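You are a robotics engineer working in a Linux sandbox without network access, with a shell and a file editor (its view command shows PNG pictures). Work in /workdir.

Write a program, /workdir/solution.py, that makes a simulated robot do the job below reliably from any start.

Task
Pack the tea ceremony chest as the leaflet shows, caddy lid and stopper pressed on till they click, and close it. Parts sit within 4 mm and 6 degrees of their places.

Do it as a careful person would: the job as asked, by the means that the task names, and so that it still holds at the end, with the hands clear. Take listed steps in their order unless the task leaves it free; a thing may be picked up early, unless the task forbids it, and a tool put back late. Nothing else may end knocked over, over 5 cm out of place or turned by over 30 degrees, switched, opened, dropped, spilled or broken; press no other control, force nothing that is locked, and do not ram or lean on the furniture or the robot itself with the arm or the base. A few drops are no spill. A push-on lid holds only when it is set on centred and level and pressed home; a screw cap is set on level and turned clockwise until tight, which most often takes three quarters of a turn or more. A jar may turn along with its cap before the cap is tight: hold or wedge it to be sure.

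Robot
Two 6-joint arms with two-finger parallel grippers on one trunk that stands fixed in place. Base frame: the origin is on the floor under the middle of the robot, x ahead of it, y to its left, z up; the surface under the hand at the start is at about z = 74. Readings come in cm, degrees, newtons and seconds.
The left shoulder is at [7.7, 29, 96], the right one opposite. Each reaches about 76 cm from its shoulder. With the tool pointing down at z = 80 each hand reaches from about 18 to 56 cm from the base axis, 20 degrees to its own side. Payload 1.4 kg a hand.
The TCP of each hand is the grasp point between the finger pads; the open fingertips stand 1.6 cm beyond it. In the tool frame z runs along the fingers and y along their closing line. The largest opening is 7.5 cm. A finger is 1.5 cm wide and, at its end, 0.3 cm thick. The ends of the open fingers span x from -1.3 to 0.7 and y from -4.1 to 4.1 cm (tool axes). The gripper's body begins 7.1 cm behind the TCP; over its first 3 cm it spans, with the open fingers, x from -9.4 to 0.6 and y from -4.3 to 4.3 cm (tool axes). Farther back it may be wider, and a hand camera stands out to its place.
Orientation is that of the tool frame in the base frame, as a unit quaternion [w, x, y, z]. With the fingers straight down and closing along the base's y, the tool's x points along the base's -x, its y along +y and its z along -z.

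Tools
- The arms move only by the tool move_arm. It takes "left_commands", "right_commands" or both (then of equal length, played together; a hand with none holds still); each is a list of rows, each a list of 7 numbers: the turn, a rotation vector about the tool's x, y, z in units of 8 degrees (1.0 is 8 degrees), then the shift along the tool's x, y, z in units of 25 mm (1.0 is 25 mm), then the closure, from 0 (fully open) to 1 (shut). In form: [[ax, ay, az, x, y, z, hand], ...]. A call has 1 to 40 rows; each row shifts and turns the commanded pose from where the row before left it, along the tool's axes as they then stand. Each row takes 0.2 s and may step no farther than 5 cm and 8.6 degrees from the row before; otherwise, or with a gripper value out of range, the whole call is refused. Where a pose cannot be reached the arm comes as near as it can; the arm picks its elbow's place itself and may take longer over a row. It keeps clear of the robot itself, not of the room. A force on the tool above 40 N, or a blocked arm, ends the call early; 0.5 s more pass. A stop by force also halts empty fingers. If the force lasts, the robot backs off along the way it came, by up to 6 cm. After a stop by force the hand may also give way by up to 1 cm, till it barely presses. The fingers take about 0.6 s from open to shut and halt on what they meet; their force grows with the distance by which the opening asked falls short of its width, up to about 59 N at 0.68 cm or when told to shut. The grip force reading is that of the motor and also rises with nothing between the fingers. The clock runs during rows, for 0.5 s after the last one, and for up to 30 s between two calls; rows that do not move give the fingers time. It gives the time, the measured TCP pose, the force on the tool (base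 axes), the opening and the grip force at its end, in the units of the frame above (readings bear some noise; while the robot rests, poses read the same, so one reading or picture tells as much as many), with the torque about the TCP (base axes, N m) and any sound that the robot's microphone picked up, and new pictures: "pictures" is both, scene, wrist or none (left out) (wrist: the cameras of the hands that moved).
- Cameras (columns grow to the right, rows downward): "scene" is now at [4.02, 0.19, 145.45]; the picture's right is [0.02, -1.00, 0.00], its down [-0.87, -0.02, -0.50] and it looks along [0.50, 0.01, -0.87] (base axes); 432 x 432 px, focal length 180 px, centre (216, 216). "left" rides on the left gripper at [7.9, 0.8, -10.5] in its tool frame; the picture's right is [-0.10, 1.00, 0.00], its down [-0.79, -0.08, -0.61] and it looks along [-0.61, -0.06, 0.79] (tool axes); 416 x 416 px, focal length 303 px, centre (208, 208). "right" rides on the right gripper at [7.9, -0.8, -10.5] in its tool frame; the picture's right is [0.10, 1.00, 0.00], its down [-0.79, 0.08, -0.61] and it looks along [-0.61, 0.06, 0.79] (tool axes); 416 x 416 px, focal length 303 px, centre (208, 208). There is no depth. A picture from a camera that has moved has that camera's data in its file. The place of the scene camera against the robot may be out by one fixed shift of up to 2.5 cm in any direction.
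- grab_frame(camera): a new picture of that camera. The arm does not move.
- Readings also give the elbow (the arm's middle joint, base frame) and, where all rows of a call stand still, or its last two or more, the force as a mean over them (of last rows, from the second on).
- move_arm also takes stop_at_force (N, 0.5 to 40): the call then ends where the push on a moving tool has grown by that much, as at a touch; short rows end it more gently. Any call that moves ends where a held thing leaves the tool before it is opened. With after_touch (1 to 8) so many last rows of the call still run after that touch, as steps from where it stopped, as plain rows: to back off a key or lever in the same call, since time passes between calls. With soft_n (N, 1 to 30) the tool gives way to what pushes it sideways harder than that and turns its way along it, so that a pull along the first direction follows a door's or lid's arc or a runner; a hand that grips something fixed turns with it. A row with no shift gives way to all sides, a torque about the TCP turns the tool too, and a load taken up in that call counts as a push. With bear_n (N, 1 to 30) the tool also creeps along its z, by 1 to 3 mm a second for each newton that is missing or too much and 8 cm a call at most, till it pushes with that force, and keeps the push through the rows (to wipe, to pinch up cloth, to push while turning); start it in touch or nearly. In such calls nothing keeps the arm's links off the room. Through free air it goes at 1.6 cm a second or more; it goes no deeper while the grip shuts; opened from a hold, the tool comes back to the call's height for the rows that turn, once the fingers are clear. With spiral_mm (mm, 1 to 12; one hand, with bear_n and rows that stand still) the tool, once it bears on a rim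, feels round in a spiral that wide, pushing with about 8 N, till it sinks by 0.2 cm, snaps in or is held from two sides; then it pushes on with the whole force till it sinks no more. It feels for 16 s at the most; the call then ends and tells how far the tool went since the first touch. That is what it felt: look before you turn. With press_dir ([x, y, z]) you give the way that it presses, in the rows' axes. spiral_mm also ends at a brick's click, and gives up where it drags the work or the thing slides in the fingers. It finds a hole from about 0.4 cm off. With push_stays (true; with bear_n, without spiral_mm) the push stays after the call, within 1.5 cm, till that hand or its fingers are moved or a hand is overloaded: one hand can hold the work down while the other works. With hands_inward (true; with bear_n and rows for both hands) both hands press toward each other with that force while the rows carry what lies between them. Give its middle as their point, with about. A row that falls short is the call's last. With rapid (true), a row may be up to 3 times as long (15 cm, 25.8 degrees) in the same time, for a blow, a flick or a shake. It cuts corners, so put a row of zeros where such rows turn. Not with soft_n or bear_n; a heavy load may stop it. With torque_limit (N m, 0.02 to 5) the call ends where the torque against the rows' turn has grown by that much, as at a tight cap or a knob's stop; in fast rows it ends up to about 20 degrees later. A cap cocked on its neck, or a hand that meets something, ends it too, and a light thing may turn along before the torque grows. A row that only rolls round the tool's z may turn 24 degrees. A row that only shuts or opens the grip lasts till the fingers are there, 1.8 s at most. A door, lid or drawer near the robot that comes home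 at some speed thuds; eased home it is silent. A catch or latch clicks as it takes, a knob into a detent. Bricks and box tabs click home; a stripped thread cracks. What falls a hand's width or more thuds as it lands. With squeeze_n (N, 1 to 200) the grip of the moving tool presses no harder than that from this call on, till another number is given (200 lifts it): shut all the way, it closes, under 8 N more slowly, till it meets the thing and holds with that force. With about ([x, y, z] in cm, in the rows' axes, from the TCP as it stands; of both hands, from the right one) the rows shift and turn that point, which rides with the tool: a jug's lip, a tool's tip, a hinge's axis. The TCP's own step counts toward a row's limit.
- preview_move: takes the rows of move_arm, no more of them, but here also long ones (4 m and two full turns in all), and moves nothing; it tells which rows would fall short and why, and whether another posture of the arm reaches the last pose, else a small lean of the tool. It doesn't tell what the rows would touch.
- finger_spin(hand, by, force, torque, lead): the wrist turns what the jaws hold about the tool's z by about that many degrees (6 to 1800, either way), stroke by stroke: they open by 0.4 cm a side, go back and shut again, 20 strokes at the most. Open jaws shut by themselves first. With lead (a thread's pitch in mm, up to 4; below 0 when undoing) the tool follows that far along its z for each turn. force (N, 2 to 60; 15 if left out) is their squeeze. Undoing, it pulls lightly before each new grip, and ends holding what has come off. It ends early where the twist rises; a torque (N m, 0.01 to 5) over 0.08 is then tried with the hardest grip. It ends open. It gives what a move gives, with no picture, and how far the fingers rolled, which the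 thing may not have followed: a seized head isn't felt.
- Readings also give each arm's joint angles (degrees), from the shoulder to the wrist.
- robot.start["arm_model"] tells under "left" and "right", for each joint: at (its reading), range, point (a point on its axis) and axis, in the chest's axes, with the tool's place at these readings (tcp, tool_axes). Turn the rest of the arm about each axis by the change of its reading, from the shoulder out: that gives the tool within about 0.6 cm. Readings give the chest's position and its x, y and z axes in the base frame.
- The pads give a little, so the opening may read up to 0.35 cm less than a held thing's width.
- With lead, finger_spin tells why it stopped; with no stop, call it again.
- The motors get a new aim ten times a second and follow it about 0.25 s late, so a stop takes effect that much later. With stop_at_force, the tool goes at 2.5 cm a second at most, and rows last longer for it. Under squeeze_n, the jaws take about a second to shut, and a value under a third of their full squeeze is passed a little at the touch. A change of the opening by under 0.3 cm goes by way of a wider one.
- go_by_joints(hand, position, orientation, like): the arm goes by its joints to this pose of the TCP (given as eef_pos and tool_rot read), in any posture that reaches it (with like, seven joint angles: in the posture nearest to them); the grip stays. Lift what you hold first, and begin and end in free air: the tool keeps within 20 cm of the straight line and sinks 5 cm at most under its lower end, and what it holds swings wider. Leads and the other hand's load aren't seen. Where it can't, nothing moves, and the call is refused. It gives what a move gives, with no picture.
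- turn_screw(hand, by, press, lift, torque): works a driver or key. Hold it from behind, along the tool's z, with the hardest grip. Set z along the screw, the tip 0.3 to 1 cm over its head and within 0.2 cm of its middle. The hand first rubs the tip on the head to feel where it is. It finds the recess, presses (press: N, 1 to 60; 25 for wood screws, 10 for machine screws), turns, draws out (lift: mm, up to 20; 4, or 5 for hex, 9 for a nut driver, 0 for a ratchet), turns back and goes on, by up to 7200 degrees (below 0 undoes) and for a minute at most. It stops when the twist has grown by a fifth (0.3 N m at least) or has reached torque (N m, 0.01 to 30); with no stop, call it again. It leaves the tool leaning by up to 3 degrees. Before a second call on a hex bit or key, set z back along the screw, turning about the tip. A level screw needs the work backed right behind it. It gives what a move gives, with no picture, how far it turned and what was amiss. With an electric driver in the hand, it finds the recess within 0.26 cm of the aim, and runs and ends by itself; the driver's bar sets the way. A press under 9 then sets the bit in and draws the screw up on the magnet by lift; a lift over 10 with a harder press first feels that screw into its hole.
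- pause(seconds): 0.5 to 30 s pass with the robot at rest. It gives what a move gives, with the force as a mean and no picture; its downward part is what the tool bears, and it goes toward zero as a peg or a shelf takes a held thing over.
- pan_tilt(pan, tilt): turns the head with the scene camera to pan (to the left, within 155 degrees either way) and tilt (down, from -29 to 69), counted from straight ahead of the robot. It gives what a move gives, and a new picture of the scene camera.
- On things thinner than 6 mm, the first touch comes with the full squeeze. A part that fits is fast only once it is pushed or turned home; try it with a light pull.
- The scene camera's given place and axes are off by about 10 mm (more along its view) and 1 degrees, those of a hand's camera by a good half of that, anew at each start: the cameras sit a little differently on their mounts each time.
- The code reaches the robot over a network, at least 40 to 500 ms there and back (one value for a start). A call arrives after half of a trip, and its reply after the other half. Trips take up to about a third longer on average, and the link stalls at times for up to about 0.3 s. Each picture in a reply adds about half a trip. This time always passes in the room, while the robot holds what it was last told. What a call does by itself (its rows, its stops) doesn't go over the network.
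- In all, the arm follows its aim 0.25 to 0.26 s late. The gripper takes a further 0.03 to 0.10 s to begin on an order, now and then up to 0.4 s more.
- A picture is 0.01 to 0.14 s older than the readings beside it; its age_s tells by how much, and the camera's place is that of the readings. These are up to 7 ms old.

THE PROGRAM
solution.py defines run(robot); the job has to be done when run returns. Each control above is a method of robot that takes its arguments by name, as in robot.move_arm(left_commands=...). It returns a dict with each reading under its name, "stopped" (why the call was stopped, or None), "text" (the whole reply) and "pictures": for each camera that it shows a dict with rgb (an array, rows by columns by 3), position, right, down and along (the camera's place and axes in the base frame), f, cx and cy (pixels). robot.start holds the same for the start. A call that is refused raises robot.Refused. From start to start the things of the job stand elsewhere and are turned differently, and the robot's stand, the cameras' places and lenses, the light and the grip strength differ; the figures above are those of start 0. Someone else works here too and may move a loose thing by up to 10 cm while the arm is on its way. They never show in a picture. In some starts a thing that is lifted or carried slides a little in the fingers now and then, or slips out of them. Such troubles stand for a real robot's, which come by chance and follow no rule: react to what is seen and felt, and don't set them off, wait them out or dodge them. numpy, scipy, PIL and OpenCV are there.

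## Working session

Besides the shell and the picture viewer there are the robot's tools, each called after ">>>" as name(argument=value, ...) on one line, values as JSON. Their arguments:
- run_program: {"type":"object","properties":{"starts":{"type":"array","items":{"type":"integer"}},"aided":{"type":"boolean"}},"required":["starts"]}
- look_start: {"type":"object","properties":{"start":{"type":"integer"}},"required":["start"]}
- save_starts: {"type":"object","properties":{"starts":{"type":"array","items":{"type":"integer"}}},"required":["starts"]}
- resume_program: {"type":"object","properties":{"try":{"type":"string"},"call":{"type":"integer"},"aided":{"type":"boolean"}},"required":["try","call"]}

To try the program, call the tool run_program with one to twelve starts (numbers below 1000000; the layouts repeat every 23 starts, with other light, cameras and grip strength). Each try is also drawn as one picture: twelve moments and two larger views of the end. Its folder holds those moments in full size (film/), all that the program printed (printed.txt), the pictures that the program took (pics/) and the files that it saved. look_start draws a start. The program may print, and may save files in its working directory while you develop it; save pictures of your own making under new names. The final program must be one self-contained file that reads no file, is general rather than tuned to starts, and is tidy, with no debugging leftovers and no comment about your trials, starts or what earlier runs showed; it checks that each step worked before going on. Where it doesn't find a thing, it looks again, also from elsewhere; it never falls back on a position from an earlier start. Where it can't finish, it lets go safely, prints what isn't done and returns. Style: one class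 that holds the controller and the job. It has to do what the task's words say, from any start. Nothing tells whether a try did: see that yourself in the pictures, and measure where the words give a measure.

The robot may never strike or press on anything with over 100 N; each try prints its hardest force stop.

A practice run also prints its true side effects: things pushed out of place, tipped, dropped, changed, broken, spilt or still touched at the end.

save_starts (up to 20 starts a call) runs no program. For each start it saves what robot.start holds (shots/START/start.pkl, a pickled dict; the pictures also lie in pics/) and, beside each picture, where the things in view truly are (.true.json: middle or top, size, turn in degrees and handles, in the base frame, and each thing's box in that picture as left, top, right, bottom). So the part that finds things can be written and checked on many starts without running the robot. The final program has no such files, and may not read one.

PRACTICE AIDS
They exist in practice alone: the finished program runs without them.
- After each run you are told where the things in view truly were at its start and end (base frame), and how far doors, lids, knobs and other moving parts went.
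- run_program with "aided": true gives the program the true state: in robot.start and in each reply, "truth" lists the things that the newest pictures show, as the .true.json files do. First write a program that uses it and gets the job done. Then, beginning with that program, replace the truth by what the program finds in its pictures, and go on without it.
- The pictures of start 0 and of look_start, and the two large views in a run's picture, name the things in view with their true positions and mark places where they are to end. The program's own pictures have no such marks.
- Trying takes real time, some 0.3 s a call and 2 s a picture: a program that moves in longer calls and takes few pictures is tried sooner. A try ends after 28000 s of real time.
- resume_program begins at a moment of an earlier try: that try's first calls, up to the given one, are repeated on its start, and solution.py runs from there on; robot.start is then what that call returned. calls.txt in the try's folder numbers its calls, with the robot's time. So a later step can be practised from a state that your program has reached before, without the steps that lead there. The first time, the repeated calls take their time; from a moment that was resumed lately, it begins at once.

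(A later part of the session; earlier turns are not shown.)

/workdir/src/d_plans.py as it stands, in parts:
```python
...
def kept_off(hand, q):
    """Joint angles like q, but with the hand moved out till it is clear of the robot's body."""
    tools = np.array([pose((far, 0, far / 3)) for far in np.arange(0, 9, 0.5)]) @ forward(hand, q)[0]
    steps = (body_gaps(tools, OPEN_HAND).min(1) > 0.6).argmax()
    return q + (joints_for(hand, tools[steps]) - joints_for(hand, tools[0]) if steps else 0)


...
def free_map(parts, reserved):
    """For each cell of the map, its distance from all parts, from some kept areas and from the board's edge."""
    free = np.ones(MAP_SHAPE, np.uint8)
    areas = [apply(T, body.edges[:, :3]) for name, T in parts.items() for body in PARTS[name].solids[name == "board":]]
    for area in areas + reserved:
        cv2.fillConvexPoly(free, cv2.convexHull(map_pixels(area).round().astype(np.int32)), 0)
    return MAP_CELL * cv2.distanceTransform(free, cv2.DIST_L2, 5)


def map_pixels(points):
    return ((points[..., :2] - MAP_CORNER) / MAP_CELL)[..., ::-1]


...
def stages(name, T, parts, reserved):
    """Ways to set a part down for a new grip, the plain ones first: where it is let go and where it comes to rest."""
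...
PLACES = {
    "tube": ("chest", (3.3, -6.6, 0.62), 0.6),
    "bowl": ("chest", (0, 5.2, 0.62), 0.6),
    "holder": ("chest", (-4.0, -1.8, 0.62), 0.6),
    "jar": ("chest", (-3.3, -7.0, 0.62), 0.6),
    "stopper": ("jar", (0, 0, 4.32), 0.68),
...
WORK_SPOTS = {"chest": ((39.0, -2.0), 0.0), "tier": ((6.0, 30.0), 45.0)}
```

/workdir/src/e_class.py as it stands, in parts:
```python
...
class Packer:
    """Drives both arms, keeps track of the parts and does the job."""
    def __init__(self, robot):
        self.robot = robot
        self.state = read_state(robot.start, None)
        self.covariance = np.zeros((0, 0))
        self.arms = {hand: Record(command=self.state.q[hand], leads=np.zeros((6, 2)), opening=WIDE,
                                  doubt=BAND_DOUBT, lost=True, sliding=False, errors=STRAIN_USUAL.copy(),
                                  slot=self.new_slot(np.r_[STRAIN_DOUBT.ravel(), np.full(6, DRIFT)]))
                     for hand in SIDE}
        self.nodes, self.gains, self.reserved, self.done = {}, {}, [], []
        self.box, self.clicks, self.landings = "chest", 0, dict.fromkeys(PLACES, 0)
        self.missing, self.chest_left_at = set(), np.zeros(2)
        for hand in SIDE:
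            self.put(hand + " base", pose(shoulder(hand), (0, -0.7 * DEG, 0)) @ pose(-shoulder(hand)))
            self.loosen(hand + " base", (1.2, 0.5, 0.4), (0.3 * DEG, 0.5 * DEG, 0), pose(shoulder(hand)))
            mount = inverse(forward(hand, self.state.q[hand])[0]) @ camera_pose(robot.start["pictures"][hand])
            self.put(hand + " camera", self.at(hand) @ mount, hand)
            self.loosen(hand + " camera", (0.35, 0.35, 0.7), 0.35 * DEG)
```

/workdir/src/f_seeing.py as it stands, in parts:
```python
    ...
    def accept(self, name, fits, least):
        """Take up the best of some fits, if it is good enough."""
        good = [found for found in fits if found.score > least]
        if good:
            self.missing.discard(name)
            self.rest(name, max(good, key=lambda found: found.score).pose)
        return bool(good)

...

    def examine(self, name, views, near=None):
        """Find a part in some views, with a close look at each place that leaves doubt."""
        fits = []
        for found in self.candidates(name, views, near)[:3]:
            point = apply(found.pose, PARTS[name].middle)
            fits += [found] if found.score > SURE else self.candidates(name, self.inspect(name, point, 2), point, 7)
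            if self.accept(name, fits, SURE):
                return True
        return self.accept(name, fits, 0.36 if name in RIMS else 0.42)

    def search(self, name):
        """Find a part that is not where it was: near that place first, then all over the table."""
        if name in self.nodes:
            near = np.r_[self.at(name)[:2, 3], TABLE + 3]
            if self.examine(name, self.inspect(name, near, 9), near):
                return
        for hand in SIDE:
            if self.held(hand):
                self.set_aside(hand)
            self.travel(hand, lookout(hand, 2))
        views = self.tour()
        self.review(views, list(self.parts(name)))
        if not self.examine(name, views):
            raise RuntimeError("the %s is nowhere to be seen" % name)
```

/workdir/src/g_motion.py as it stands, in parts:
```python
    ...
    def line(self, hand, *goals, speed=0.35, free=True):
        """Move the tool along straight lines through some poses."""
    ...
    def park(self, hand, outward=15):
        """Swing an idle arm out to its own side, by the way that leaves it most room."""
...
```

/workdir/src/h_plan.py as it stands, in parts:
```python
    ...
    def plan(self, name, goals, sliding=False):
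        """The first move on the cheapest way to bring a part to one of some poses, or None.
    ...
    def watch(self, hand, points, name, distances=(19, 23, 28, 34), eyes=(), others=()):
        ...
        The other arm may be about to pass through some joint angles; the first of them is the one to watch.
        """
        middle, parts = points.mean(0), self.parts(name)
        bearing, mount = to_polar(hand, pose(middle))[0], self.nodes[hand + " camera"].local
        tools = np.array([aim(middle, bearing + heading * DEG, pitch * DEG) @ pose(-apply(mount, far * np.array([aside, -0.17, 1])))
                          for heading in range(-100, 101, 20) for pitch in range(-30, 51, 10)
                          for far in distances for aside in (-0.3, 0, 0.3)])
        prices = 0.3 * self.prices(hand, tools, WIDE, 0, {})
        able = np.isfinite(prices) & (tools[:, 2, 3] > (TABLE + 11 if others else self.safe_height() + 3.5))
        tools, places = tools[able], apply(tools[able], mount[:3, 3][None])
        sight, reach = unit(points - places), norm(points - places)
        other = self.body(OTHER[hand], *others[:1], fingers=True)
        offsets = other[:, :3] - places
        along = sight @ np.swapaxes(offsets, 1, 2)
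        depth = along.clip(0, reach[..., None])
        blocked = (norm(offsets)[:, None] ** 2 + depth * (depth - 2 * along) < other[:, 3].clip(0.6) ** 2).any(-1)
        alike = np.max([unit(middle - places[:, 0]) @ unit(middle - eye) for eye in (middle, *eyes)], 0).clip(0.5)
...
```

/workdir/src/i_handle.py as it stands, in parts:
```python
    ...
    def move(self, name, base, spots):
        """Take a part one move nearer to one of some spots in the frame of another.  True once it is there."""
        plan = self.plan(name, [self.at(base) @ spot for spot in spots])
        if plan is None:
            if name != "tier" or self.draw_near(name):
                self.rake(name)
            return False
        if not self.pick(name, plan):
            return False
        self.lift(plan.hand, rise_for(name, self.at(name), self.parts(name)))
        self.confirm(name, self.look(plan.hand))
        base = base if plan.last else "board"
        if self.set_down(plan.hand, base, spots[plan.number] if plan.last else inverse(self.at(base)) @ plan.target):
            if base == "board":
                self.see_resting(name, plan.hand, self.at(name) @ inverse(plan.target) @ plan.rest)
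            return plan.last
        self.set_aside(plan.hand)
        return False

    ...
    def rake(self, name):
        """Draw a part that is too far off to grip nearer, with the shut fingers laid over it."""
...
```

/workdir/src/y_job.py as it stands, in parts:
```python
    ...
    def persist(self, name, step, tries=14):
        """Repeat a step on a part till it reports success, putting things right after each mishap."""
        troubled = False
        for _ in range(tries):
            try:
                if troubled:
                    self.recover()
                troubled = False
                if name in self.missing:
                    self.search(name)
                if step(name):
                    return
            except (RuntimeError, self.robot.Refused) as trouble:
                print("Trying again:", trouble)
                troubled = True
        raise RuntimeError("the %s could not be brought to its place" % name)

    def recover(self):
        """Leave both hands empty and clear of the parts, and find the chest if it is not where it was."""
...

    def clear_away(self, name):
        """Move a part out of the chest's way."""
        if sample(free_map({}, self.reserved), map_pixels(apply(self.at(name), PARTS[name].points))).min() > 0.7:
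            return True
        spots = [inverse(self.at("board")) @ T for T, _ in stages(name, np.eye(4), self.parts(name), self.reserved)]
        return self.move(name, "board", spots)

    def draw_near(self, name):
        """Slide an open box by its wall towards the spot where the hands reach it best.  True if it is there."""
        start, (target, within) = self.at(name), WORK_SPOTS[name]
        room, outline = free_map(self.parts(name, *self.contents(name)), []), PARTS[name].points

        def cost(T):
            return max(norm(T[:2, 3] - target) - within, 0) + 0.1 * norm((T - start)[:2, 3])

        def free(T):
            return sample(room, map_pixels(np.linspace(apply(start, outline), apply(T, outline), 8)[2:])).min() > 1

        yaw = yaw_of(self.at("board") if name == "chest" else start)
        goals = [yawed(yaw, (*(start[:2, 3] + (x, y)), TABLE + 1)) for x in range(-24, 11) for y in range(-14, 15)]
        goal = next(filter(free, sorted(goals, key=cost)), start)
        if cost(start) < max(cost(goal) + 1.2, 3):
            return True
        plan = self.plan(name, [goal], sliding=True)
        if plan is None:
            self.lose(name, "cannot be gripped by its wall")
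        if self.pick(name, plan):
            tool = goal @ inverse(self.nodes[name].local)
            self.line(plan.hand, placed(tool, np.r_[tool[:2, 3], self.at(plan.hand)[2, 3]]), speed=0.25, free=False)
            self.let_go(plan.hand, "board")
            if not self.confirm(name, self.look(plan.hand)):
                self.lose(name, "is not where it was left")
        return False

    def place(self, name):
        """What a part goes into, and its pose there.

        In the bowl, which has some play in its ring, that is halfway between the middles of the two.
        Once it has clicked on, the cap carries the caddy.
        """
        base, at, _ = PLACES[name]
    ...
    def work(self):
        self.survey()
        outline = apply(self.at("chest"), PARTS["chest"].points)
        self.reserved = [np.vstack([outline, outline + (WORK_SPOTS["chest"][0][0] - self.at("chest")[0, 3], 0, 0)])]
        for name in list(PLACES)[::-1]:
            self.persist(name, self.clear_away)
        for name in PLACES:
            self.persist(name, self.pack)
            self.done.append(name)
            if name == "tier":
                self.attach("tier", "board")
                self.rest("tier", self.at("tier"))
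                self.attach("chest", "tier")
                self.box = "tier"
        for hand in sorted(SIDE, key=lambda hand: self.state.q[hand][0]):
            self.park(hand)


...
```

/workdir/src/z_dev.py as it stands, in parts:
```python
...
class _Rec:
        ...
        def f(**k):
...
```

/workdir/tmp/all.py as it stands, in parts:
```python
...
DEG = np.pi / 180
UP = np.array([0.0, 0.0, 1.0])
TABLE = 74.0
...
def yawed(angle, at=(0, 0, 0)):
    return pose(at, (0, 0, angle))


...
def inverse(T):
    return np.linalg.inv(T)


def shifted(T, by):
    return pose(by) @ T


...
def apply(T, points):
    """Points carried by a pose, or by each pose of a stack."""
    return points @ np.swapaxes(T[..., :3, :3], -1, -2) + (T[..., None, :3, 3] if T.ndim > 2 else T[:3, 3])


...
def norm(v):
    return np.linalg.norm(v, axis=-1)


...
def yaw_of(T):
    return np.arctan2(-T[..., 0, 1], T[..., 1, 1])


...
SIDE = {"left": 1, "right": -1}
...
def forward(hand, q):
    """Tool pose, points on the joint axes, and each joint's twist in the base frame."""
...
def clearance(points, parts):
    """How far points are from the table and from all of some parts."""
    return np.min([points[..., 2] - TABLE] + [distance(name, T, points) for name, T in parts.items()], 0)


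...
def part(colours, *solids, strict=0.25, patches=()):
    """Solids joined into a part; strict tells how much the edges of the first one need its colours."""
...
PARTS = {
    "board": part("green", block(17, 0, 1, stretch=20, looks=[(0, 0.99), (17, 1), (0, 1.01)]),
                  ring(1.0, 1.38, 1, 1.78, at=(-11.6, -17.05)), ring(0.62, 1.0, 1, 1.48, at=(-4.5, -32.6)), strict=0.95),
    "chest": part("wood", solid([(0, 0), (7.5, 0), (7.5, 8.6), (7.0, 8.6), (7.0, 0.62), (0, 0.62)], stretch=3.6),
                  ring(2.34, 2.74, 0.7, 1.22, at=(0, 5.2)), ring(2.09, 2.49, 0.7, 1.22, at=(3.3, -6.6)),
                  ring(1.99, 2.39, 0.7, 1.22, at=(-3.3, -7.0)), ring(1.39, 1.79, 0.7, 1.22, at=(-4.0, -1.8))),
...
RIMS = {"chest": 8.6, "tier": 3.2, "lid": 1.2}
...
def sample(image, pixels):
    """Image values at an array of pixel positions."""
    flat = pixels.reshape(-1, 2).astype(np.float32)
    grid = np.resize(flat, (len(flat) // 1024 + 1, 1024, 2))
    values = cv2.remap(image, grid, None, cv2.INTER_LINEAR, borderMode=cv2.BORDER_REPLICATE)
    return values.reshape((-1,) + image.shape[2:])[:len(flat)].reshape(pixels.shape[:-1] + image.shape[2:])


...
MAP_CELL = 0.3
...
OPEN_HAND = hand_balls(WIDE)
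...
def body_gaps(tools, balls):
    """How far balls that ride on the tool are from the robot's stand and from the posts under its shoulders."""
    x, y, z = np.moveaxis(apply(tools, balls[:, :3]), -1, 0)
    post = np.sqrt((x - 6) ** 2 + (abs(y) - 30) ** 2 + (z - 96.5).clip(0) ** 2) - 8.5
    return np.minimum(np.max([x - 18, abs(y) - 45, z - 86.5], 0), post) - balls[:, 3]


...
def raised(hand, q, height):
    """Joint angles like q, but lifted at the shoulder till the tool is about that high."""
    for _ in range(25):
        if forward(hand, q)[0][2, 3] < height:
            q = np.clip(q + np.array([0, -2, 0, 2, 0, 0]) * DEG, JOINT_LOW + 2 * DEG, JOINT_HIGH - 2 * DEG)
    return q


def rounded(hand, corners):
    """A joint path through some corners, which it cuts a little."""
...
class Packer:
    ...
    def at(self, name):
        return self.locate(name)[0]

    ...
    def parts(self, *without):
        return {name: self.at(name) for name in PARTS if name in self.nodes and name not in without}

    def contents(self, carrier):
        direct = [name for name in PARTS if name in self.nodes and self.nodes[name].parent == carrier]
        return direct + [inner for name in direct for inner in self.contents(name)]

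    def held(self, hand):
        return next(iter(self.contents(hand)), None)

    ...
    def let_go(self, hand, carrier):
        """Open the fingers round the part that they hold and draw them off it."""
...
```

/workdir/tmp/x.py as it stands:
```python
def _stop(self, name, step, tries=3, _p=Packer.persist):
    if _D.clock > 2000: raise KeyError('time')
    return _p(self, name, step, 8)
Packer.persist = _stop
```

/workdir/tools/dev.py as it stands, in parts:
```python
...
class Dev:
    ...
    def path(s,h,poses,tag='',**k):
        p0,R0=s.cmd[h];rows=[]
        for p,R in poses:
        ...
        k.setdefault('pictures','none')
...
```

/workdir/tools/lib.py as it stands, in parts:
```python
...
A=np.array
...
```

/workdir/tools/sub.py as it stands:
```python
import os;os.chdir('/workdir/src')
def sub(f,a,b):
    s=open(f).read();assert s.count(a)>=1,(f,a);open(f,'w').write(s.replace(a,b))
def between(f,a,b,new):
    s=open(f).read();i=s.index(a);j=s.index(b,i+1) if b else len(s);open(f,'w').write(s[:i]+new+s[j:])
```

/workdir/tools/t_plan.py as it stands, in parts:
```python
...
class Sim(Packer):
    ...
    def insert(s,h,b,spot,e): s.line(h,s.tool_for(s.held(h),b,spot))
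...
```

```bash
cd /workdir/src; PYTHONPATH=../tools python - <<'E'
from sub import *
sub('d_plans.py','''    """For each cell of the map, its distance from all parts, from some kept areas and from the board's edge."""''','''    """For each cell of the map, its signed distance from all parts and from some kept areas."""''')
sub('d_plans.py','return MAP_CELL * cv2.distanceTransform(free, cv2.DIST_L2, 5)','return MAP_CELL * (cv2.distanceTransform(free, cv2.DIST_L2, 5) - cv2.distanceTransform(1 - free, cv2.DIST_L2, 5))')
between('y_job.py','    def clear_away(','        plan = self.plan(name, [goal], sliding','''    def clear_away(self, name):
        """Move a part out of the area that is kept free.  True once it is out."""
        if sample(free_map({}, self.reserved), map_pixels(apply(self.at(name), PARTS[name].points))).min() > 0.7:
            return True
        spots = [inverse(self.at("board")) @ T for T, _ in stages(name, np.eye(4), self.parts(name), self.reserved)]
        return self.move(name, "board", spots)

    def make_room(self, name, way):
        """Clear the loose parts out of the way along which an open box is to slide."""
        outline = apply(self.at(name), PARTS[name].points)
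        self.reserved = [np.vstack([outline, outline + way])]
        for other in reversed(PLACES):
            if other not in (name, *self.done):
                self.persist(other, self.clear_away)

    def bring_in_reach(self, name):
        """Help a part that no grip brings to its place: draw the chest nearer, or else the part."""
        if not self.done or self.draw_near(self.box):
            if name != "tier":
                self.rake(name)
            elif self.draw_near(name):
                self.make_room(name, (-8, 2, 0))

    def draw_near(self, name):
        """Slide an open box by its wall towards the spot where the hands reach it best.  True if it is there."""
        start, (target, within) = self.at(name), WORK_SPOTS["chest" if name == self.box else name]
        room, outline = free_map(self.parts(name, *self.contents(name)), []), PARTS[name].points

        def cost(T):
            return max(norm(T[:2, 3] - target) - within, 0) + 0.1 * norm((T - start)[:2, 3])

        def free(T):
            spare = sample(room, map_pixels(np.linspace(apply(start, outline), apply(T, outline), 12))).min(1)
            return (spare > np.minimum(1, spare[0] - 0.3 + np.linspace(0, 0.15, 12) * norm((T - start)[:2, 3]))).all()

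        yaw, height = (yaw_of(self.at("board")), start[2, 3]) if name == self.box else (yaw_of(start), TABLE + 1)
        goals = [yawed(turn, (*(start[:2, 3] + (x, y)), height))
                 for x in range(-24, 11) for y in range(-14, 15) for turn in (yaw, yaw_of(start))]
        goal = next(filter(free, sorted(goals, key=cost)), start)
        if cost(start) < max(cost(goal) + 1.2, 3):
            return True
''')
sub('y_job.py','''        outline = apply(self.at("chest"), PARTS["chest"].points)
        self.reserved = [np.vstack([outline, outline + (WORK_SPOTS["chest"][0][0] - self.at("chest")[0, 3], 0, 0)])]
        for name in list(PLACES)[::-1]:
            self.persist(name, self.clear_away)
''','''        self.make_room("chest", (WORK_SPOTS["chest"][0][0] - self.at("chest")[0, 3], 0, 0))
''')
sub('i_handle.py','''            if name != "tier" or self.draw_near(name):
                self.rake(name)
''','''            self.bring_in_reach(name)
''')
sub('f_seeing.py','''        return self.accept(name, fits, 0.36 if name in RIMS else 0.42)''','''        return self.accept(name, fits, least - 0.06 * (name in RIMS))''')
sub('f_seeing.py','def examine(self, name, views, near=None):','def examine(self, name, views, near=None, least=0.42):')
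sub('f_seeing.py','''        if not self.examine(name, views):
            raise''','''        if not self.examine(name, views, least=0.33):
            raise''')
E
cd ..; tail -n +21 tmp/find.txt; cat tools/t_plan.py tools/dbg_plan.py
```

```text
    MISS bowl ['0.56', '0.17', '0.16', '0.10']
127 che64 tie68 lid84 bow62 pad83 jar75 cad73 cap75 fan97 (87/19) hol75 cas77 (92/58) tub57 sto66 lin75 44s 
    MISS whisk ['0.42', '0.25', '0.20', '0.19']
129 che63 tie68 lid91 bow59 pad78 jar81 cad74 cap74 fan92 (86/19) hol71 cas81 (93/56) tub73 whi69 sto66 lin77 45s
from lib import *
import lib,layouts,io,contextlib
class Fake:
    class Refused(Exception): pass
    def __init__(s): s.start=pickle.load(open('/workdir/shots/0/start.pkl','rb'))
def world(s):
    tr={SH[n]:t for n,t in layouts.truth(s).items() if n in SH};W={};b=tr['board']
    if 'holder' not in tr: tr['holder']=dict(centre=[64,25,76],tilt=0,yaw=0,foot_top_z=[74])
    if 'tube' not in tr: tr['tube']=dict(centre=[57.1,-27.5,77],tilt=0,yaw=0,foot_top_z=[75])
    for n in PARTS:
        t=tr[n];T=tpose(n,t)
        if t['tilt']:
            if not PARTS[n].round: c=[about_middle(n,A(t['centre']),yawed((t['yaw']+90)*DEG)@pose(turn=t['tilt']*DEG*A([np.sin(a),np.cos(a),0]))) for a in np.arange(0,360,3)*DEG]
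            elif t['tilt']>60: c=[about_middle(n,A(t['centre']),yawed((t['yaw']%180-90)*DEG)@pose(turn=(0,t['tilt']*DEG,0)))]
            else: c=[about_middle(n,A(t['centre']),yawed(a)@pose(turn=(0,t['tilt']*DEG,0))) for a in np.arange(0,360,10)*DEG]
            T=max(c,key=lambda T:clearance(apply(T,PARTS[n].points),{'board':W['board']}).min())
        W[n]=T
    return W
class Sim(Packer):
    rows=0;worst=(9,'')
    def survey(s):
        for h in SIDE: s.anchor(h);s.put(h+' base',pose((s.rng.normal()*.9,0,0))@s.at(h+' base'));s.arms[h].errors[0]=s.rng.normal(size=6)*STRAIN_DOUBT[0]
        for n,T in s.W.items(): s.put(n,T,None if n=='board' else 'board')
    def anchor(s,h): s.arms[h].lost=False
    def look(s,*h): s.rows+=3*len(h);return []
    def confirm(s,*a): return True
    def press_on(s,n): s.clicks+=1;return True
    def insert(s,h,b,spot,e): s.line(h,s.tool_for(s.held(h),b,spot))
    def search(s,n): s.missing.discard(n);n in MARKS or s.out.append('SEARCH')
    def rake(s,n):
        s.out.append('RAKE');s.quiet=1;Packer.rake(s,n);s.quiet=0;T=s.at(n);s.put(n,shifted(T,-5*unit((T[:3,3]-shoulder('right'))*[1,1,0])),'board');return False
    quiet=0
    def follow(s,paths,free=True,rest=0,**o):
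        for h,p in paths.items():
            s.rows+=len(p)+5;n=s.held(h)
            T=A([s.at(h+' base')@forward(h,q+(strains(h,q,np.zeros(6))*s.arms[h].errors[:4]).sum(0))[0] for q in p]);g=gaps(T,hand_balls(s.state.opening[h]),s.parts(n)).min()
            if g<-.12 and not s.quiet: s.out.append('HIT%.1f'%g)
            if n and not s.quiet:
                g=clearance(apply(T@s.nodes[n].local,PARTS[n].points),s.parts(n,*s.contents(n))).min()
                if g<-.2: s.out.append('PHIT%.1f'%g)
            a=s.arm_gap(h,p[::2])
            if a<2: s.out.append('ARM%.1f'%a)
            s.state.q[h]=p[-1];s.state.strains[h]=strains(h,p[-1],np.zeros(6))
            if not n: s.state.opening[h]=s.arms[h].opening
    def send(s,c,**o): s.rows+=6;return {}
    def set_opening(s,h,o): s.rows+=10;s.arms[h].opening=o;s.state.opening[h]=o or s.w
    def pick(s,n,plan):
        s.w=plan.width;G=plan.tool;T=s.at(n)@G
        s.out.append('%s%s:%.1f/%.0f'%(plan.hand[0].upper(),n[:4],apply(G,PAD)[2],np.arctan2(-G[2,0],-G[2,2])/DEG)+('' if plan.last else '>'));return Packer.pick(s,n,plan)
    def watch(s,*a,**k):
        r=Packer.watch(s,*a,**k)
        if not r: s.out.append('NOWATCH')
        return r
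def one(a):
    a=int(a);P=Sim(Fake());P.W=world(a%23);P.rng=np.random.default_rng(a);P.out=[];t=time.time();lib.print=lambda *x:P.out.append('\n   !'+' '.join(map(str,x)))
    try: P.work()
    except Exception as e:
        import traceback;P.out.append('\n   FAIL '+(str(e) if isinstance(e,RuntimeError) else traceback.format_exc()[-700:]))
    o=[x for k,x in enumerate(P.out) if x not in P.out[max(0,k-3):k]]
    if 'brief' in os.environ: o=[x for k,x in enumerate(o) if ':' not in x or '>' in x or '!' in x or 'FAIL' in x or (k+1<len(o) and ':' not in o[k+1])]
    return '%d chest%s sim%.0fs cpu%.0fs '%(a,P.at('chest')[:2,3].round(),P.rows*.2,time.time()-t)+' '.join(o)
if __name__=='__main__':
    from multiprocessing import Pool
    for o in Pool(2).imap(one,sys.argv[1:] or range(23)): print(o,flush=True)
from t_plan import *
def upto(a,name):
    P=Sim(Fake());P.W=world(a%23);P.rng=np.random.default_rng(a);P.out=[];f=P.pack
    def pack(n):
        if n==name and (n!='tube' or P.chest_left_at.any()): raise StopIteration
        if n==name:
            if P.draw_near('chest'): raise StopIteration
            return False
        return f(n)
    P.pack=pack;P.witness=lambda *a:0
    try: P.work()
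    except StopIteration: pass
    return P
def desc(W,k): G=W.tools[k];return '%.1f/%.0f'%(apply(G,PAD)[2],np.arctan2(-G[2,0],-G[2,2])/DEG)
def show(P,n,T,lab,sl=False):
    W=grips(n,sl);o=P.options(n,T,W).min(-1)
    for h in (0,1): print(lab,'LR'[h],*['%s=%.1f'%(desc(W,k),o[h,k]) for k in np.flatnonzero(np.isfinite(o[h]))][:16])
if __name__=='__main__':
    for a in sys.argv[1:]:
        s,n=a.split(':');P=upto(int(s),n);b,sp=P.place(n);print('==',a,P.at(n)[:3,3],P.at(n)[:3,2],round(yaw_of(P.at(n))/DEG),'board',P.at('board')[:2,3])
        show(P,n,P.at(n),'here');show(P,n,P.at(b)@sp,'goal')
        print('near',{k:round(float(distance(k,T,apply(P.at(n),PARTS[n].points)).min()),1) for k,T in P.parts(n).items() if distance(k,T,apply(P.at(n),PARTS[n].points)).min()<6})
```

```bash
cd /workdir; sleep 45; tail -n +25 tmp/find.txt; cd tools; python dbg_plan.py 2:fan 25:fan 48:fan; brief=1 timeout 480 python t_plan.py
```

```text
132 che70 tie65 lid88 bow61 pad80 jar72 cad60 cap73 fan88 (91/5) hol73 cas71 (81/56) whi75 sto71 lin57 52s 
    MISS tube ['0.47', '0.23', '0.19', '0.14']
135 che69 tie68 lid74 bow73 pad85 jar71 cad82 cap78 fan87 (89/15) hol64 cas82 (90/62) tub63 whi73 sto77 41s 
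    MISS linen ['0.50', '0.49', '0.47', '0.46']
137 che76 tie77 lid87 bow81 pad86 jar74 cad74 cap65 fan93 (83/17) hol75 cas84 (90/56) tub69 whi75 sto75 lin76 40s
== 2:fan [26.4  26.53 74.9 ] [-1.    0.09  0.  ] 175 board [44.5  2. ]
here L 0.8/15=4.6 0.8/20=4.6 0.8/25=4.5 0.8/30=4.1 0.8/35=3.6 0.8/40=3.1 0.8/45=2.7 0.8/50=2.6 0.8/55=2.5 0.8/60=2.4 0.8/65=2.8 0.8/70=3.3 0.8/75=4.0 0.8/10=3.6 0.8/15=3.5 0.8/20=3.4
here R 0.8/75=3.2 0.8/80=2.9 0.8/85=2.9 0.8/90=2.9 0.8/75=3.0 0.8/80=2.7 0.8/85=2.7 0.8/90=2.9
goal L 1.1/-5=2.4 1.0/0=1.8 1.1/5=1.7 1.0/10=1.6 1.1/15=1.7 1.1/20=1.8 1.1/25=1.8 1.1/30=2.0 1.0/35=2.0 1.0/40=2.2 1.0/45=2.8 1.5/-5=2.5 1.5/0=1.9 1.5/5=1.6 1.5/10=1.5 1.5/15=1.5
goal R 1.1/-5=2.5 1.0/0=2.0 1.1/5=1.8 1.0/10=1.8 1.1/15=1.8 1.1/20=1.9 1.1/25=1.9 1.1/30=2.0 1.0/35=2.1 1.0/40=2.2 1.0/45=2.8 1.5/-5=2.6 1.5/0=2.0 1.5/5=1.8 1.5/10=1.6 1.5/15=1.6
near {'board': 0.4}
== 25:fan [26.4  26.53 74.9 ] [-1.    0.09  0.  ] 175 board [44.5  2. ]
here L 0.8/15=4.6 0.8/20=4.6 0.8/25=4.5 0.8/30=4.1 0.8/35=3.6 0.8/40=3.1 0.8/45=2.7 0.8/50=2.6 0.8/55=2.5 0.8/60=2.4 0.8/65=2.7 0.8/70=3.2 0.8/75=3.7 0.8/10=3.6 0.8/15=3.5 0.8/20=3.4
here R 0.8/75=3.3 0.8/80=3.0 0.8/85=2.9 0.8/90=2.9 0.8/75=3.1 0.8/80=2.7 0.8/85=2.7 0.8/90=2.9
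goal L 1.1/-5=2.6 1.0/0=2.0 1.1/5=1.7 1.0/10=1.6 1.1/15=1.7 1.1/20=1.8 1.1/25=1.8 1.1/30=2.0 1.0/35=2.0 1.0/40=2.2 1.0/45=2.8 1.5/-5=2.8 1.5/0=2.1 1.5/5=1.7 1.5/10=1.5 1.5/15=1.5
goal R 1.1/-5=2.6 1.0/0=2.0 1.1/5=1.8 1.0/10=1.8 1.1/15=1.8 1.1/20=1.9 1.1/25=1.9 1.1/30=2.0 1.0/35=2.1 1.0/40=2.2 1.0/45=2.8 1.5/-5=2.7 1.5/0=2.1 1.5/5=1.8 1.5/10=1.6 1.5/15=1.6
near {'board': 0.4}
== 48:fan [26.4  26.53 74.9 ] [-1.    0.09  0.  ] 175 board [44.5  2. ]
here L 0.8/15=4.6 0.8/20=4.6 0.8/25=4.5 0.8/30=4.1 0.8/35=3.6 0.8/40=3.1 0.8/45=2.7 0.8/50=2.5 0.8/55=2.5 0.8/60=2.4 0.8/65=2.7 0.8/70=3.1 0.8/75=3.7 0.8/80=4.4 0.8/10=3.6 0.8/15=3.5
here R 0.8/75=3.4 0.8/80=3.0 0.8/85=2.9 0.8/90=2.9 0.8/75=3.1 0.8/80=2.7 0.8/85=2.7 0.8/90=2.9
goal L 1.1/-5=2.7 1.0/0=2.0 1.1/5=1.7 1.0/10=1.6 1.1/15=1.7 1.1/20=1.8 1.1/25=1.8 1.1/30=2.0 1.0/35=2.0 1.0/40=2.1 1.0/45=2.8 1.5/-5=2.9 1.5/0=2.1 1.5/5=1.7 1.5/10=1.5 1.5/15=1.4
goal R 1.1/-5=2.5 1.0/0=2.0 1.1/5=1.8 1.0/10=1.8 1.1/15=1.8 1.1/20=1.9 1.1/25=1.9 1.1/30=2.0 1.0/35=2.1 1.0/40=2.2 1.0/45=2.8 1.5/-5=2.6 1.5/0=2.1 1.5/5=1.8 1.5/10=1.6 1.5/15=1.6
near {'board': 0.4}
0 chest[39. -1.] sim614s cpu36s 
1 chest[39. -1.] sim640s cpu32s Rpad:1.0/45>
2 chest[39. -1.] sim653s cpu37s Lfan:0.8/60> HIT-0.2 HIT-0.3
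3 chest[39. -0.] sim628s cpu34s 
4 chest[40.  2.] sim614s cpu38s 
5 chest[36.  7.] sim607s cpu28s 
6 chest[39. -3.] sim948s cpu102s Rstop:1.7/15 RAKE SEARCH Rpad:1.0/40> 
   !Trying again: the right hand has no free way 
   FAIL the fan could not be brought to its place
7 chest[39. -1.] sim637s cpu36s Rpad:1.0/45>
8 chest[39. -2.] sim650s cpu34s Rtube:3.7/130> Rtube:3.7/50 NOWATCH
9 chest[39. -2.] sim638s cpu29s Rstop:1.7/-45>
10 chest[40.  9.] sim657s cpu27s Rpad:1.0/45>
11 chest[39. -1.] sim625s cpu29s 
12 chest[ 40. -12.] sim670s cpu35s Rtube:1.1/135> Rwhis:5.8/70> Llid:2.2/40 HIT-0.9
13 chest[39. -1.] sim613s cpu29s 
14 chest[39. -6.] sim647s cpu31s Rtube:2.5/135>
15 chest[40.  4.] sim740s cpu45s Rjar:4.8/60> Rwhis:1.1/135> Rwhis:4.4/65>
16 chest[39. -2.] sim661s cpu42s Lfan:1.5/15>
17 chest[40.  4.] sim664s cpu41s Lhold:1.1/65> Lhold:2.4/55>
18 chest[39. -2.] sim649s cpu40s Lcase:1.0/0>
19 chest[39. -1.] sim602s cpu34s 
20 chest[39. -2.] sim730s cpu52s Rjar:2.0/135> Rjar:2.0/55> Rline:3.0/-120>
21 chest[39. -2.] sim647s cpu31s Lfan:1.5/15>
22 chest[40.  5.] sim634s cpu32s 
```

```bash
cd /workdir; cat > tmp/q.py <<'E'
import sys;sys.path.insert(0,'tools')
from t_plan import *
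import traceback
r0=Sim.route;f0=Sim.follow
def route(s,h,g):
    try: return r0(s,h,g)
    except RuntimeError:
        T=A([s.at(h+' base')@forward(h,q)[0] for q in rounded(h,[s.state.q[h],raised(h,s.state.q[h],100),raised(h,g,100),g])])
        raise KeyError(str((h,s.state.q[h]/DEG,g/DEG,T[::5,:3,3].round().tolist(),body_gaps(T,OPEN_HAND).min(1)[::5],[f.name for f in traceback.extract_stack()][-5:])))
def follow(s,p,*a,**k):
    n=len(s.out);q=dict(s.state.q);f0(s,p,*a,**k)
    if len(s.out)>n:
        h=list(p)[0];T=A([s.at(h+' base')@forward(h,x+s.arms[h].errors[0])[0] for x in p[h]]);s.out.append(' '.join([f.name for f in traceback.extract_stack()][-5:])+str((T[0,:3,3],T[-1,:3,3],body_gaps(T,OPEN_HAND).min())))
Sim.route=route;Sim.follow=follow;os.environ['brief']='1'
from multiprocessing import Pool
for o in Pool(2).imap(one,[6,12,2]): print(o[-900:])
E
python tmp/q.py
```

```text
6 chest[39. -3.] sim543s cpu27s Rstop:1.7/15 RAKE SEARCH Rpad:1.0/40> 
   FAIL                                              ~~~~~~~~~~^^^^^^^^^
  File "/workdir/tmp/q.py", line 9, in route
    raise KeyError(str((h,s.state.q[h]/DEG,g/DEG,T[::5,:3,3].round().tolist(),body_gaps(T,OPEN_HAND).min(1)[::5],[f.name for f in traceback.extract_stack()][-5:])))
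KeyError: "('right', array([  1.92,  18.58, 104.91,  42.49,  43.17, -70.22]), array([ 88.31, -35.9 , 150.03,  41.09, 135.19,  54.34]), [[45.0, -19.0, 91.0], [42.0, -20.0, 96.0], [38.0, -19.0, 100.0], [24.0, -18.0, 101.0], [14.0, -25.0, 97.0], [17.0, -25.0, 95.0], [17.0, -19.0, 95.0], [17.0, -12.0, 92.0]], array([19.68, 16.95, 14.73,  6.81, -3.84, -8.8 , -3.74,  2.61]), ['set_down', 'witness', 'watch', 'watch', 'route'])"

12 chest[ 40. -12.] sim670s cpu38s Rtube:1.1/135> Rwhis:5.8/70> Llid:2.2/40 HIT-0.9 witness watch watch travel follow(array([ 30.72, -35.86,  96.07]), array([ 25.41, -14.25,  92.92]), np.float64(-0.11682368108138408))
2 chest[39. -1.] sim653s cpu37s Lfan:0.8/60> HIT-0.2 move pick pick line follow(array([25.76, 26.42, 77.61]), array([25.78, 26.41, 76.55]), np.float64(1.1740815818275294)) HIT-0.3 move set_down let_go line follow(array([49.6 , 45.22, 76.94]), array([49.59, 43.59, 77.95]), np.float64(19.499060780075634))
```

```bash
cd /workdir; cat runs/021_*/notes.txt runs/020_*/notes.txt | grep " see " | awk '{print $4,$5}' | sort | uniq -c | awk '{printf "%s %s %s; ",$2,$3,$1}'; cd src; PYTHONPATH=../tools python - <<'E'
from sub import *
sub('d_plans.py','np.arange(0, 9, 0.5)]) @ forward','np.arange(0, 18, 0.5)]) @ forward')
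sub('h_plan.py','able = np.isfinite(prices) & (tools[:, 2, 3] >','able = np.isfinite(prices) & (tools[:, 0, 3] > 23) & (tools[:, 2, 3] >')
between('y_job.py','        for hand in sorted(SIDE, key=lambda hand: self.state.q[hand][0]):',None,'''
    def withdraw(self):
        """Put down what a hand still holds, and take both hands clear of the work."""
        with suppress(*self.troubles):
            self.recover()
        for hand in sorted(SIDE, key=lambda hand: self.state.q[hand][0]):
            with suppress(*self.troubles):
                if self.held(hand):
                    points = apply(self.at(self.held(hand)), PARTS[self.held(hand)].points)
                    depth = next(depth for depth in np.arange(0, 60, 0.2)
                                 if clearance(points - depth * UP, self.parts(self.held(hand))).min() < 0.1)
                    self.line(hand, shifted(self.at(hand), -depth * UP), speed=0.2, free=False)
                    self.let_go(hand, "board")
                self.park(hand)


def run(robot):
    packer = Packer(robot)
    try:
        packer.work()
        print("The chest is packed and closed.")
    except packer.troubles as trouble:
        print("Stopped: %s.  Not done: %s." % (trouble, ", ".join(name for name in PLACES if name not in packer.done)))
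    packer.withdraw()
''')
sub('e_class.py','        self.robot = robot\n','        self.robot, self.troubles = robot, (RuntimeError, robot.Refused)\n')
sub('y_job.py','except (RuntimeError, self.robot.Refused) as trouble','except self.troubles as trouble')
E
cd ..; tools/build.sh tmp/x.py
```

```text
bowl False 1; bowl True 130; caddy False 7; caddy True 78; cap True 69; case True 34; chest False 5; chest True 436; fan True 30; holder False 2; holder None 5; holder True 74; jar False 6; jar True 87; lid True 52; linen False 1; linen True 51; pad False 5; pad True 84; stopper None 1; stopper True 59; tier True 83; tube True 90; whisk True 67; 2238 solution.py
```

>>> run_program(starts=[2,6,8,9,10,12], aided=true)

```text
start 2: the program ran to its end; ended at 1353 s after 819 calls; force stops 0; side effects: none; picture: runs/024_start2/film.png
truly, at the start (base frame, cm): tea chest middle [53.0, 2.0, 79.3], turned -90.0 degrees; matcha bowl middle [51.3, -17.5, 77.8], turned -90.0 degrees; purple pad middle [31.9, -27.4, 75.4], turned 138.0 degrees; red caddy middle [43.9, -31.4, 76.6], turned 148.0 degrees; black tube middle [59.1, -39.4, 76.5], turned 101.0 degrees; bamboo whisk middle [41.9, -24.7, 78.4], turned 21.0 degrees; blue sweets jar middle [55.7, -25.9, 77.5], turned 77.0 degrees; pink holder middle [32.0, 26.6, 77.0], turned -1.0 degrees; linen roll middle [28.5, -18.9, 78.0], turned 17.0 degrees; upper tier middle [53.0, 27.2, 76.6], turned -90.0 degrees; scoop case middle [38.5, 33.2, 75.8], turned 74.0 degrees; folded hand fan middle [25.6, 26.6, 74.9], turned 85.0 degrees; chest lid middle [35.0, 2.0, 76.3], turned -90.0 degrees; caddy lid middle [41.5, -39.4, 75.0], turned -33.0 degrees; straw stopper middle [35.8, -22.3, 76.1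], turned -92.0 degrees; green work board middle [44.5, 2.0, 74.9], turned -90.0 degrees
truly, at the end (base frame, cm): tea chest middle [39.9, -0.8, 79.3], turned -89.0 degrees; upper tier middle [40.0, -0.9, 84.6], turned 91.0 degrees; chest lid middle [40.1, -0.9, 86.9], turned -89.0 degrees; green work board middle [44.5, 2.0, 74.9], turned -90.0 degrees
Trying again: the fan lies where no grip brings it to its place
Trying again: the tier is not where it was
Trying again: the tier is nowhere to be seen
Trying again: the tier is nowhere to be seen
Trying again: the tier is nowhere to be seen
 best = np.argsort(-np.sqrt(score.clip(0) + 0.02).sum(1))[:keep]
                               ^^^^^^^^^^
AttributeError: 'int' object has no attribute 'clip'

calls 820 real 2014 cpu 219

start 6: the program ran to its end; ended at 1160 s after 720 calls; force stops 0; side effects: none; picture: runs/024_start6/film.png
truly, at the start (base frame, cm): tea chest middle [58.0, -3.0, 79.3], turned -90.0 degrees; matcha bowl middle [45.0, -43.1, 76.8], turned -175.0 degrees; purple pad middle [74.7, -43.2, 74.4], turned -30.0 degrees; red caddy middle [32.8, -19.0, 76.6], turned -10.0 degrees; black tube middle [61.0, -36.6, 77.5], turned -28.0 degrees; bamboo whisk middle [56.6, -22.7, 78.4], turned 67.0 degrees; blue sweets jar middle [47.0, -18.3, 77.5], turned 131.0 degrees; pink holder middle [30.5, 23.5, 76.0], turned -127.0 degrees; linen roll middle [57.2, -43.4, 77.0], turned 148.0 degrees; upper tier middle [58.0, 22.2, 76.6], turned -90.0 degrees; scoop case middle [46.4, 27.4, 75.8], turned 85.0 degrees; folded hand fan middle [40.8, 18.3, 75.8], turned -80.0 degrees; chest lid middle [40.0, -3.0, 76.3], turned -90.0 degrees; caddy lid middle [45.8, -28.0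, 76.0], turned -90.0 degrees; straw stopper middle [34.2, -25.0, 76.1], turned -85.0 degrees; green work board middle [49.5, -3.0, 74.9], turned -90.0 degrees
truly, at the end (base frame, cm): tea chest middle [39.7, -3.4, 79.3], turned -91.0 degrees; upper tier middle [39.7, -3.4, 84.6], turned -91.0 degrees; chest lid middle [39.6, -3.3, 86.9], turned -91.0 degrees; green work board middle [49.5, -3.0, 74.9], turned -90.0 degrees
The chest is packed and closed.
calls 721 real 1723 cpu 114

start 8: the program ran to its end; ended at 1230 s after 986 calls; force stops 0; side effects: none; picture: runs/024_start8/film.png
truly, at the start (base frame, cm): tea chest middle [53.0, -3.0, 79.3], turned -90.0 degrees; matcha bowl middle [50.2, -22.8, 77.8], turned 83.0 degrees; purple pad middle [49.5, -42.1, 74.4], turned -56.0 degrees; red caddy middle [32.6, -25.0, 76.6], turned -76.0 degrees; black tube middle [66.6, -36.6, 76.0], turned 83.0 degrees; bamboo whisk middle [34.7, -35.0, 78.4], turned 159.0 degrees; blue sweets jar middle [39.2, -42.5, 76.5], turned -172.0 degrees; pink holder middle [51.5, 14.0, 77.0], turned -21.0 degrees; linen roll middle [46.5, -34.7, 78.0], turned -158.0 degrees; upper tier middle [56.9, 30.2, 76.6], turned 9.0 degrees; scoop case middle [40.5, 24.5, 75.8], turned -90.0 degrees; folded hand fan middle [37.1, 30.5, 75.8], turned 90.0 degrees; chest lid middle [35.0, -3.0, 76.3], turned -90.0 degrees; caddy lid middle [27.0, -41.7, 75.5], turned 1.0 degrees; straw stopper middle [38.9, -30.4, 76.1], turned 119.0 degrees; green work board middle [44.5, -3.0, 74.9], turned -90.0 degrees
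truly, at the end (base frame, cm): tea chest middle [39.4, -2.0, 79.3], turned -91.0 degrees; upper tier middle [39.4, -2.0, 84.6], turned -91.0 degrees; scoop case middle [43.1, -2.2, 84.4], turned -91.0 degrees; folded hand fan middle [35.7, -2.0, 84.4], turned -91.0 degrees; chest lid middle [39.4, -2.1, 86.9], turned -90.0 degrees; green work board middle [44.5, -3.0, 74.9], turned -90.0 degrees
Stopped: the lid could not be brought to its place.  Not done: lid.
calls 987 real 1944 cpu 128

start 9: the program ran to its end; ended at 1415 s after 706 calls; force stops 0; side effects: cha stopper on the floor; picture: runs/024_start9/film.png
truly, at the start (base frame, cm): tea chest middle [52.8, -2.2, 79.3], turned -91.0 degrees; matcha bowl middle [50.9, -21.7, 77.8], turned -91.0 degrees; red caddy middle [39.3, -26.2, 76.6], turned 41.0 degrees; black tube middle [57.7, -42.0, 76.5], turned 27.0 degrees; bamboo whisk middle [47.2, -44.6, 77.4], turned -102.0 degrees; blue sweets jar middle [25.1, -27.9, 77.0], turned 165.0 degrees; linen roll middle [39.7, -39.9, 77.0], turned 173.0 degrees; upper tier middle [46.3, 29.7, 76.6], turned 81.0 degrees; scoop case middle [28.6, 24.8, 75.8], turned 81.0 degrees; folded hand fan middle [33.2, 24.0, 75.8], turned -91.0 degrees; chest lid middle [34.8, -2.0, 76.3], turned -91.0 degrees; caddy lid middle [39.3, -33.6, 76.0], turned 171.0 degrees; green work board middle [44.3, -2.1, 74.9], turned -91.0 degrees
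truly, at the end (base frame, cm): tea chest middle [39.1, -2.3, 79.3], turned -91.0 degrees; matcha bowl middle [39.1, 2.8, 78.4], turned -48.0 degrees; purple pad middle [54.2, -33.3, 75.4], turned 90.0 degrees; red caddy middle [39.3, -26.2, 76.6], turned 41.0 degrees; black tube middle [42.3, -9.0, 78.1], turned 26.0 degrees; bamboo whisk middle [47.2, -44.6, 77.4], turned -102.0 degrees; blue sweets jar middle [35.8, -9.2, 78.4], turned -176.0 degrees; linen roll middle [39.7, -39.9, 77.0], turned 173.0 degrees; upper tier middle [46.3, 29.7, 76.6], turned 81.0 degrees; scoop case middle [28.6, 24.8, 75.8], turned 81.0 degrees; folded hand fan middle [33.2, 24.0, 75.8], turned -91.0 degrees; chest lid middle [38.5, -56.9, 75.3], turned 134.0 degrees; caddy lid middle [39.3, -33.6, 76.0], turned 171.0 degrees; green work board middle [44.3, -2.1, 74.9], turned -91.0 degrees
Trying again: the lid slipped out of the fingers
Trying again: the stopper slipped out of the fingers
Trying again: the stopper slipped out of the fingers
Trying again: the stopper is nowhere to be seen
Trying again: the stopper is nowhere to be seen
Trying again: the stopper is nowhere to be seen
Trying again: the stopper is nowhere to be seen
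Trying again: the stopper is nowhere to be seen
Trying again: the stopper is nowhere to be seen
Stopped: the stopper could not be brought to its place.  Not done: stopper, pad, whisk, caddy, linen, cap, tier, fan, case, lid.
calls 707 real 1973 cpu 289

start 10: the program ran to its end; ended at 643 s after 185 calls; force stops 0; side effects: none; picture: runs/024_start10/film.png
truly, at the start (base frame, cm): tea chest middle [53.0, 12.3, 79.3], turned -90.0 degrees; matcha bowl middle [51.4, -7.2, 77.8], turned -90.0 degrees; purple pad middle [72.0, -14.5, 74.4], turned -63.0 degrees; red caddy middle [28.8, -28.3, 76.2], turned -18.0 degrees; black tube middle [36.7, -12.5, 77.5], turned 132.0 degrees; bamboo whisk middle [56.0, -24.4, 78.4], turned 6.0 degrees; blue sweets jar middle [63.6, -15.4, 76.5], turned -162.0 degrees; pink holder middle [40.8, 28.2, 77.0], turned -90.0 degrees; linen roll middle [48.8, -27.5, 77.0], turned -90.0 degrees; upper tier middle [52.8, 37.5, 76.6], turned -90.0 degrees; scoop case middle [41.3, 48.4, 75.8], turned 84.0 degrees; folded hand fan middle [27.6, 35.3, 75.8], turned -78.0 degrees; chest lid middle [35.0, 12.2, 76.3], turned -90.0 degrees; caddy lid middle [46.0, -33.1, 75.0], turned 20.0 degrees; green work board middle [44.5, 12.3, 74.9], turned -90.0 degrees; tea ceremony chest leaflet middle [77.4, 18.4, 87.3], turned -91.0 degrees
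truly, at the end (base frame, cm): tea chest middle [53.0, 12.3, 79.3], turned -90.0 degrees; matcha bowl middle [51.4, -7.2, 77.8], turned -90.0 degrees; purple pad middle [72.0, -14.5, 74.4], turned -63.0 degrees; red caddy middle [28.8, -28.3, 76.2], turned -18.0 degrees; black tube middle [36.7, -12.5, 77.5], turned 132.0 degrees; bamboo whisk middle [56.0, -24.4, 78.4], turned 6.0 degrees; blue sweets jar middle [63.6, -15.4, 76.5], turned -162.0 degrees; pink holder middle [40.8, 28.2, 77.0], turned -90.0 degrees; linen roll middle [48.8, -27.5, 77.0], turned -90.0 degrees; upper tier middle [52.8, 37.5, 76.6], turned -90.0 degrees; scoop case middle [41.3, 48.4, 75.8], turned 84.0 degrees; folded hand fan middle [27.6, 35.3, 75.8], turned -78.0 degrees; chest lid middle [35.0, 12.2, 76.3], turned -90.0 degrees; caddy lid middle [46.0, -33.1, 75.0], turned 20.0 degrees; green work board middle [44.5, 12.3, 74.9], turned -90.0 degrees
Stopped: the bowl is nowhere to be seen.  Not done: tube, bowl, holder, jar, stopper, pad, whisk, caddy, linen, cap, tier, fan, case, lid.
calls 186 real 1018 cpu 278

start 12: the program ran to its end; ended at 1247 s after 887 calls; force stops 0; side effects: none; picture: runs/024_start12/film.png
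truly, at the start (base frame, cm): tea chest middle [57.6, -13.8, 79.3], turned -91.0 degrees; matcha bowl middle [55.4, -33.3, 77.8], turned -91.0 degrees; purple pad middle [59.8, -46.9, 75.4], turned -14.0 degrees; red caddy middle [43.2, -31.7, 76.6], turned 175.0 degrees; black tube middle [70.4, -50.3, 76.0], turned -99.0 degrees; bamboo whisk middle [39.9, -56.9, 75.2], turned 164.0 degrees; blue sweets jar middle [47.6, -56.2, 76.5], turned 46.0 degrees; pink holder middle [31.4, 19.5, 76.0], turned -116.0 degrees; linen roll middle [34.9, -32.2, 78.0], turned 55.0 degrees; upper tier middle [58.3, 11.3, 76.6], turned -91.0 degrees; scoop case middle [46.6, 8.9, 75.8], turned -98.0 degrees; folded hand fan middle [38.3, 12.7, 75.8], turned -91.0 degrees; chest lid middle [39.6, -13.4, 76.3], turned -91.0 degrees; caddy lid middle [47.4, -44.0, 76.0], turned 125.0 degrees; straw stopper middle [35.2, -51.5, 75.1], turned 29.0 degrees; green work board middle [49.1, -13.6, 74.9], turned -91.0 degrees
truly, at the end (base frame, cm): tea chest middle [39.2, -10.5, 79.3], turned -94.0 degrees; upper tier middle [39.1, -10.5, 84.6], turned -94.0 degrees; chest lid middle [39.2, -10.5, 86.9], turned -94.0 degrees; green work board middle [49.1, -13.6, 74.9], turned -91.0 degrees
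Trying again: the lid slipped out of the fingers
Trying again: the tube slipped out of the fingers
Trying again: the bowl slipped out of the fingers
Trying again: the lid slipped out of the fingers
 best = np.argsort(-np.sqrt(score.clip(0) + 0.02).sum(1))[:keep]
                               ^^^^^^^^^^
AttributeError: 'int' object has no attribute 'clip'

calls 888 real 1910 cpu 161
```

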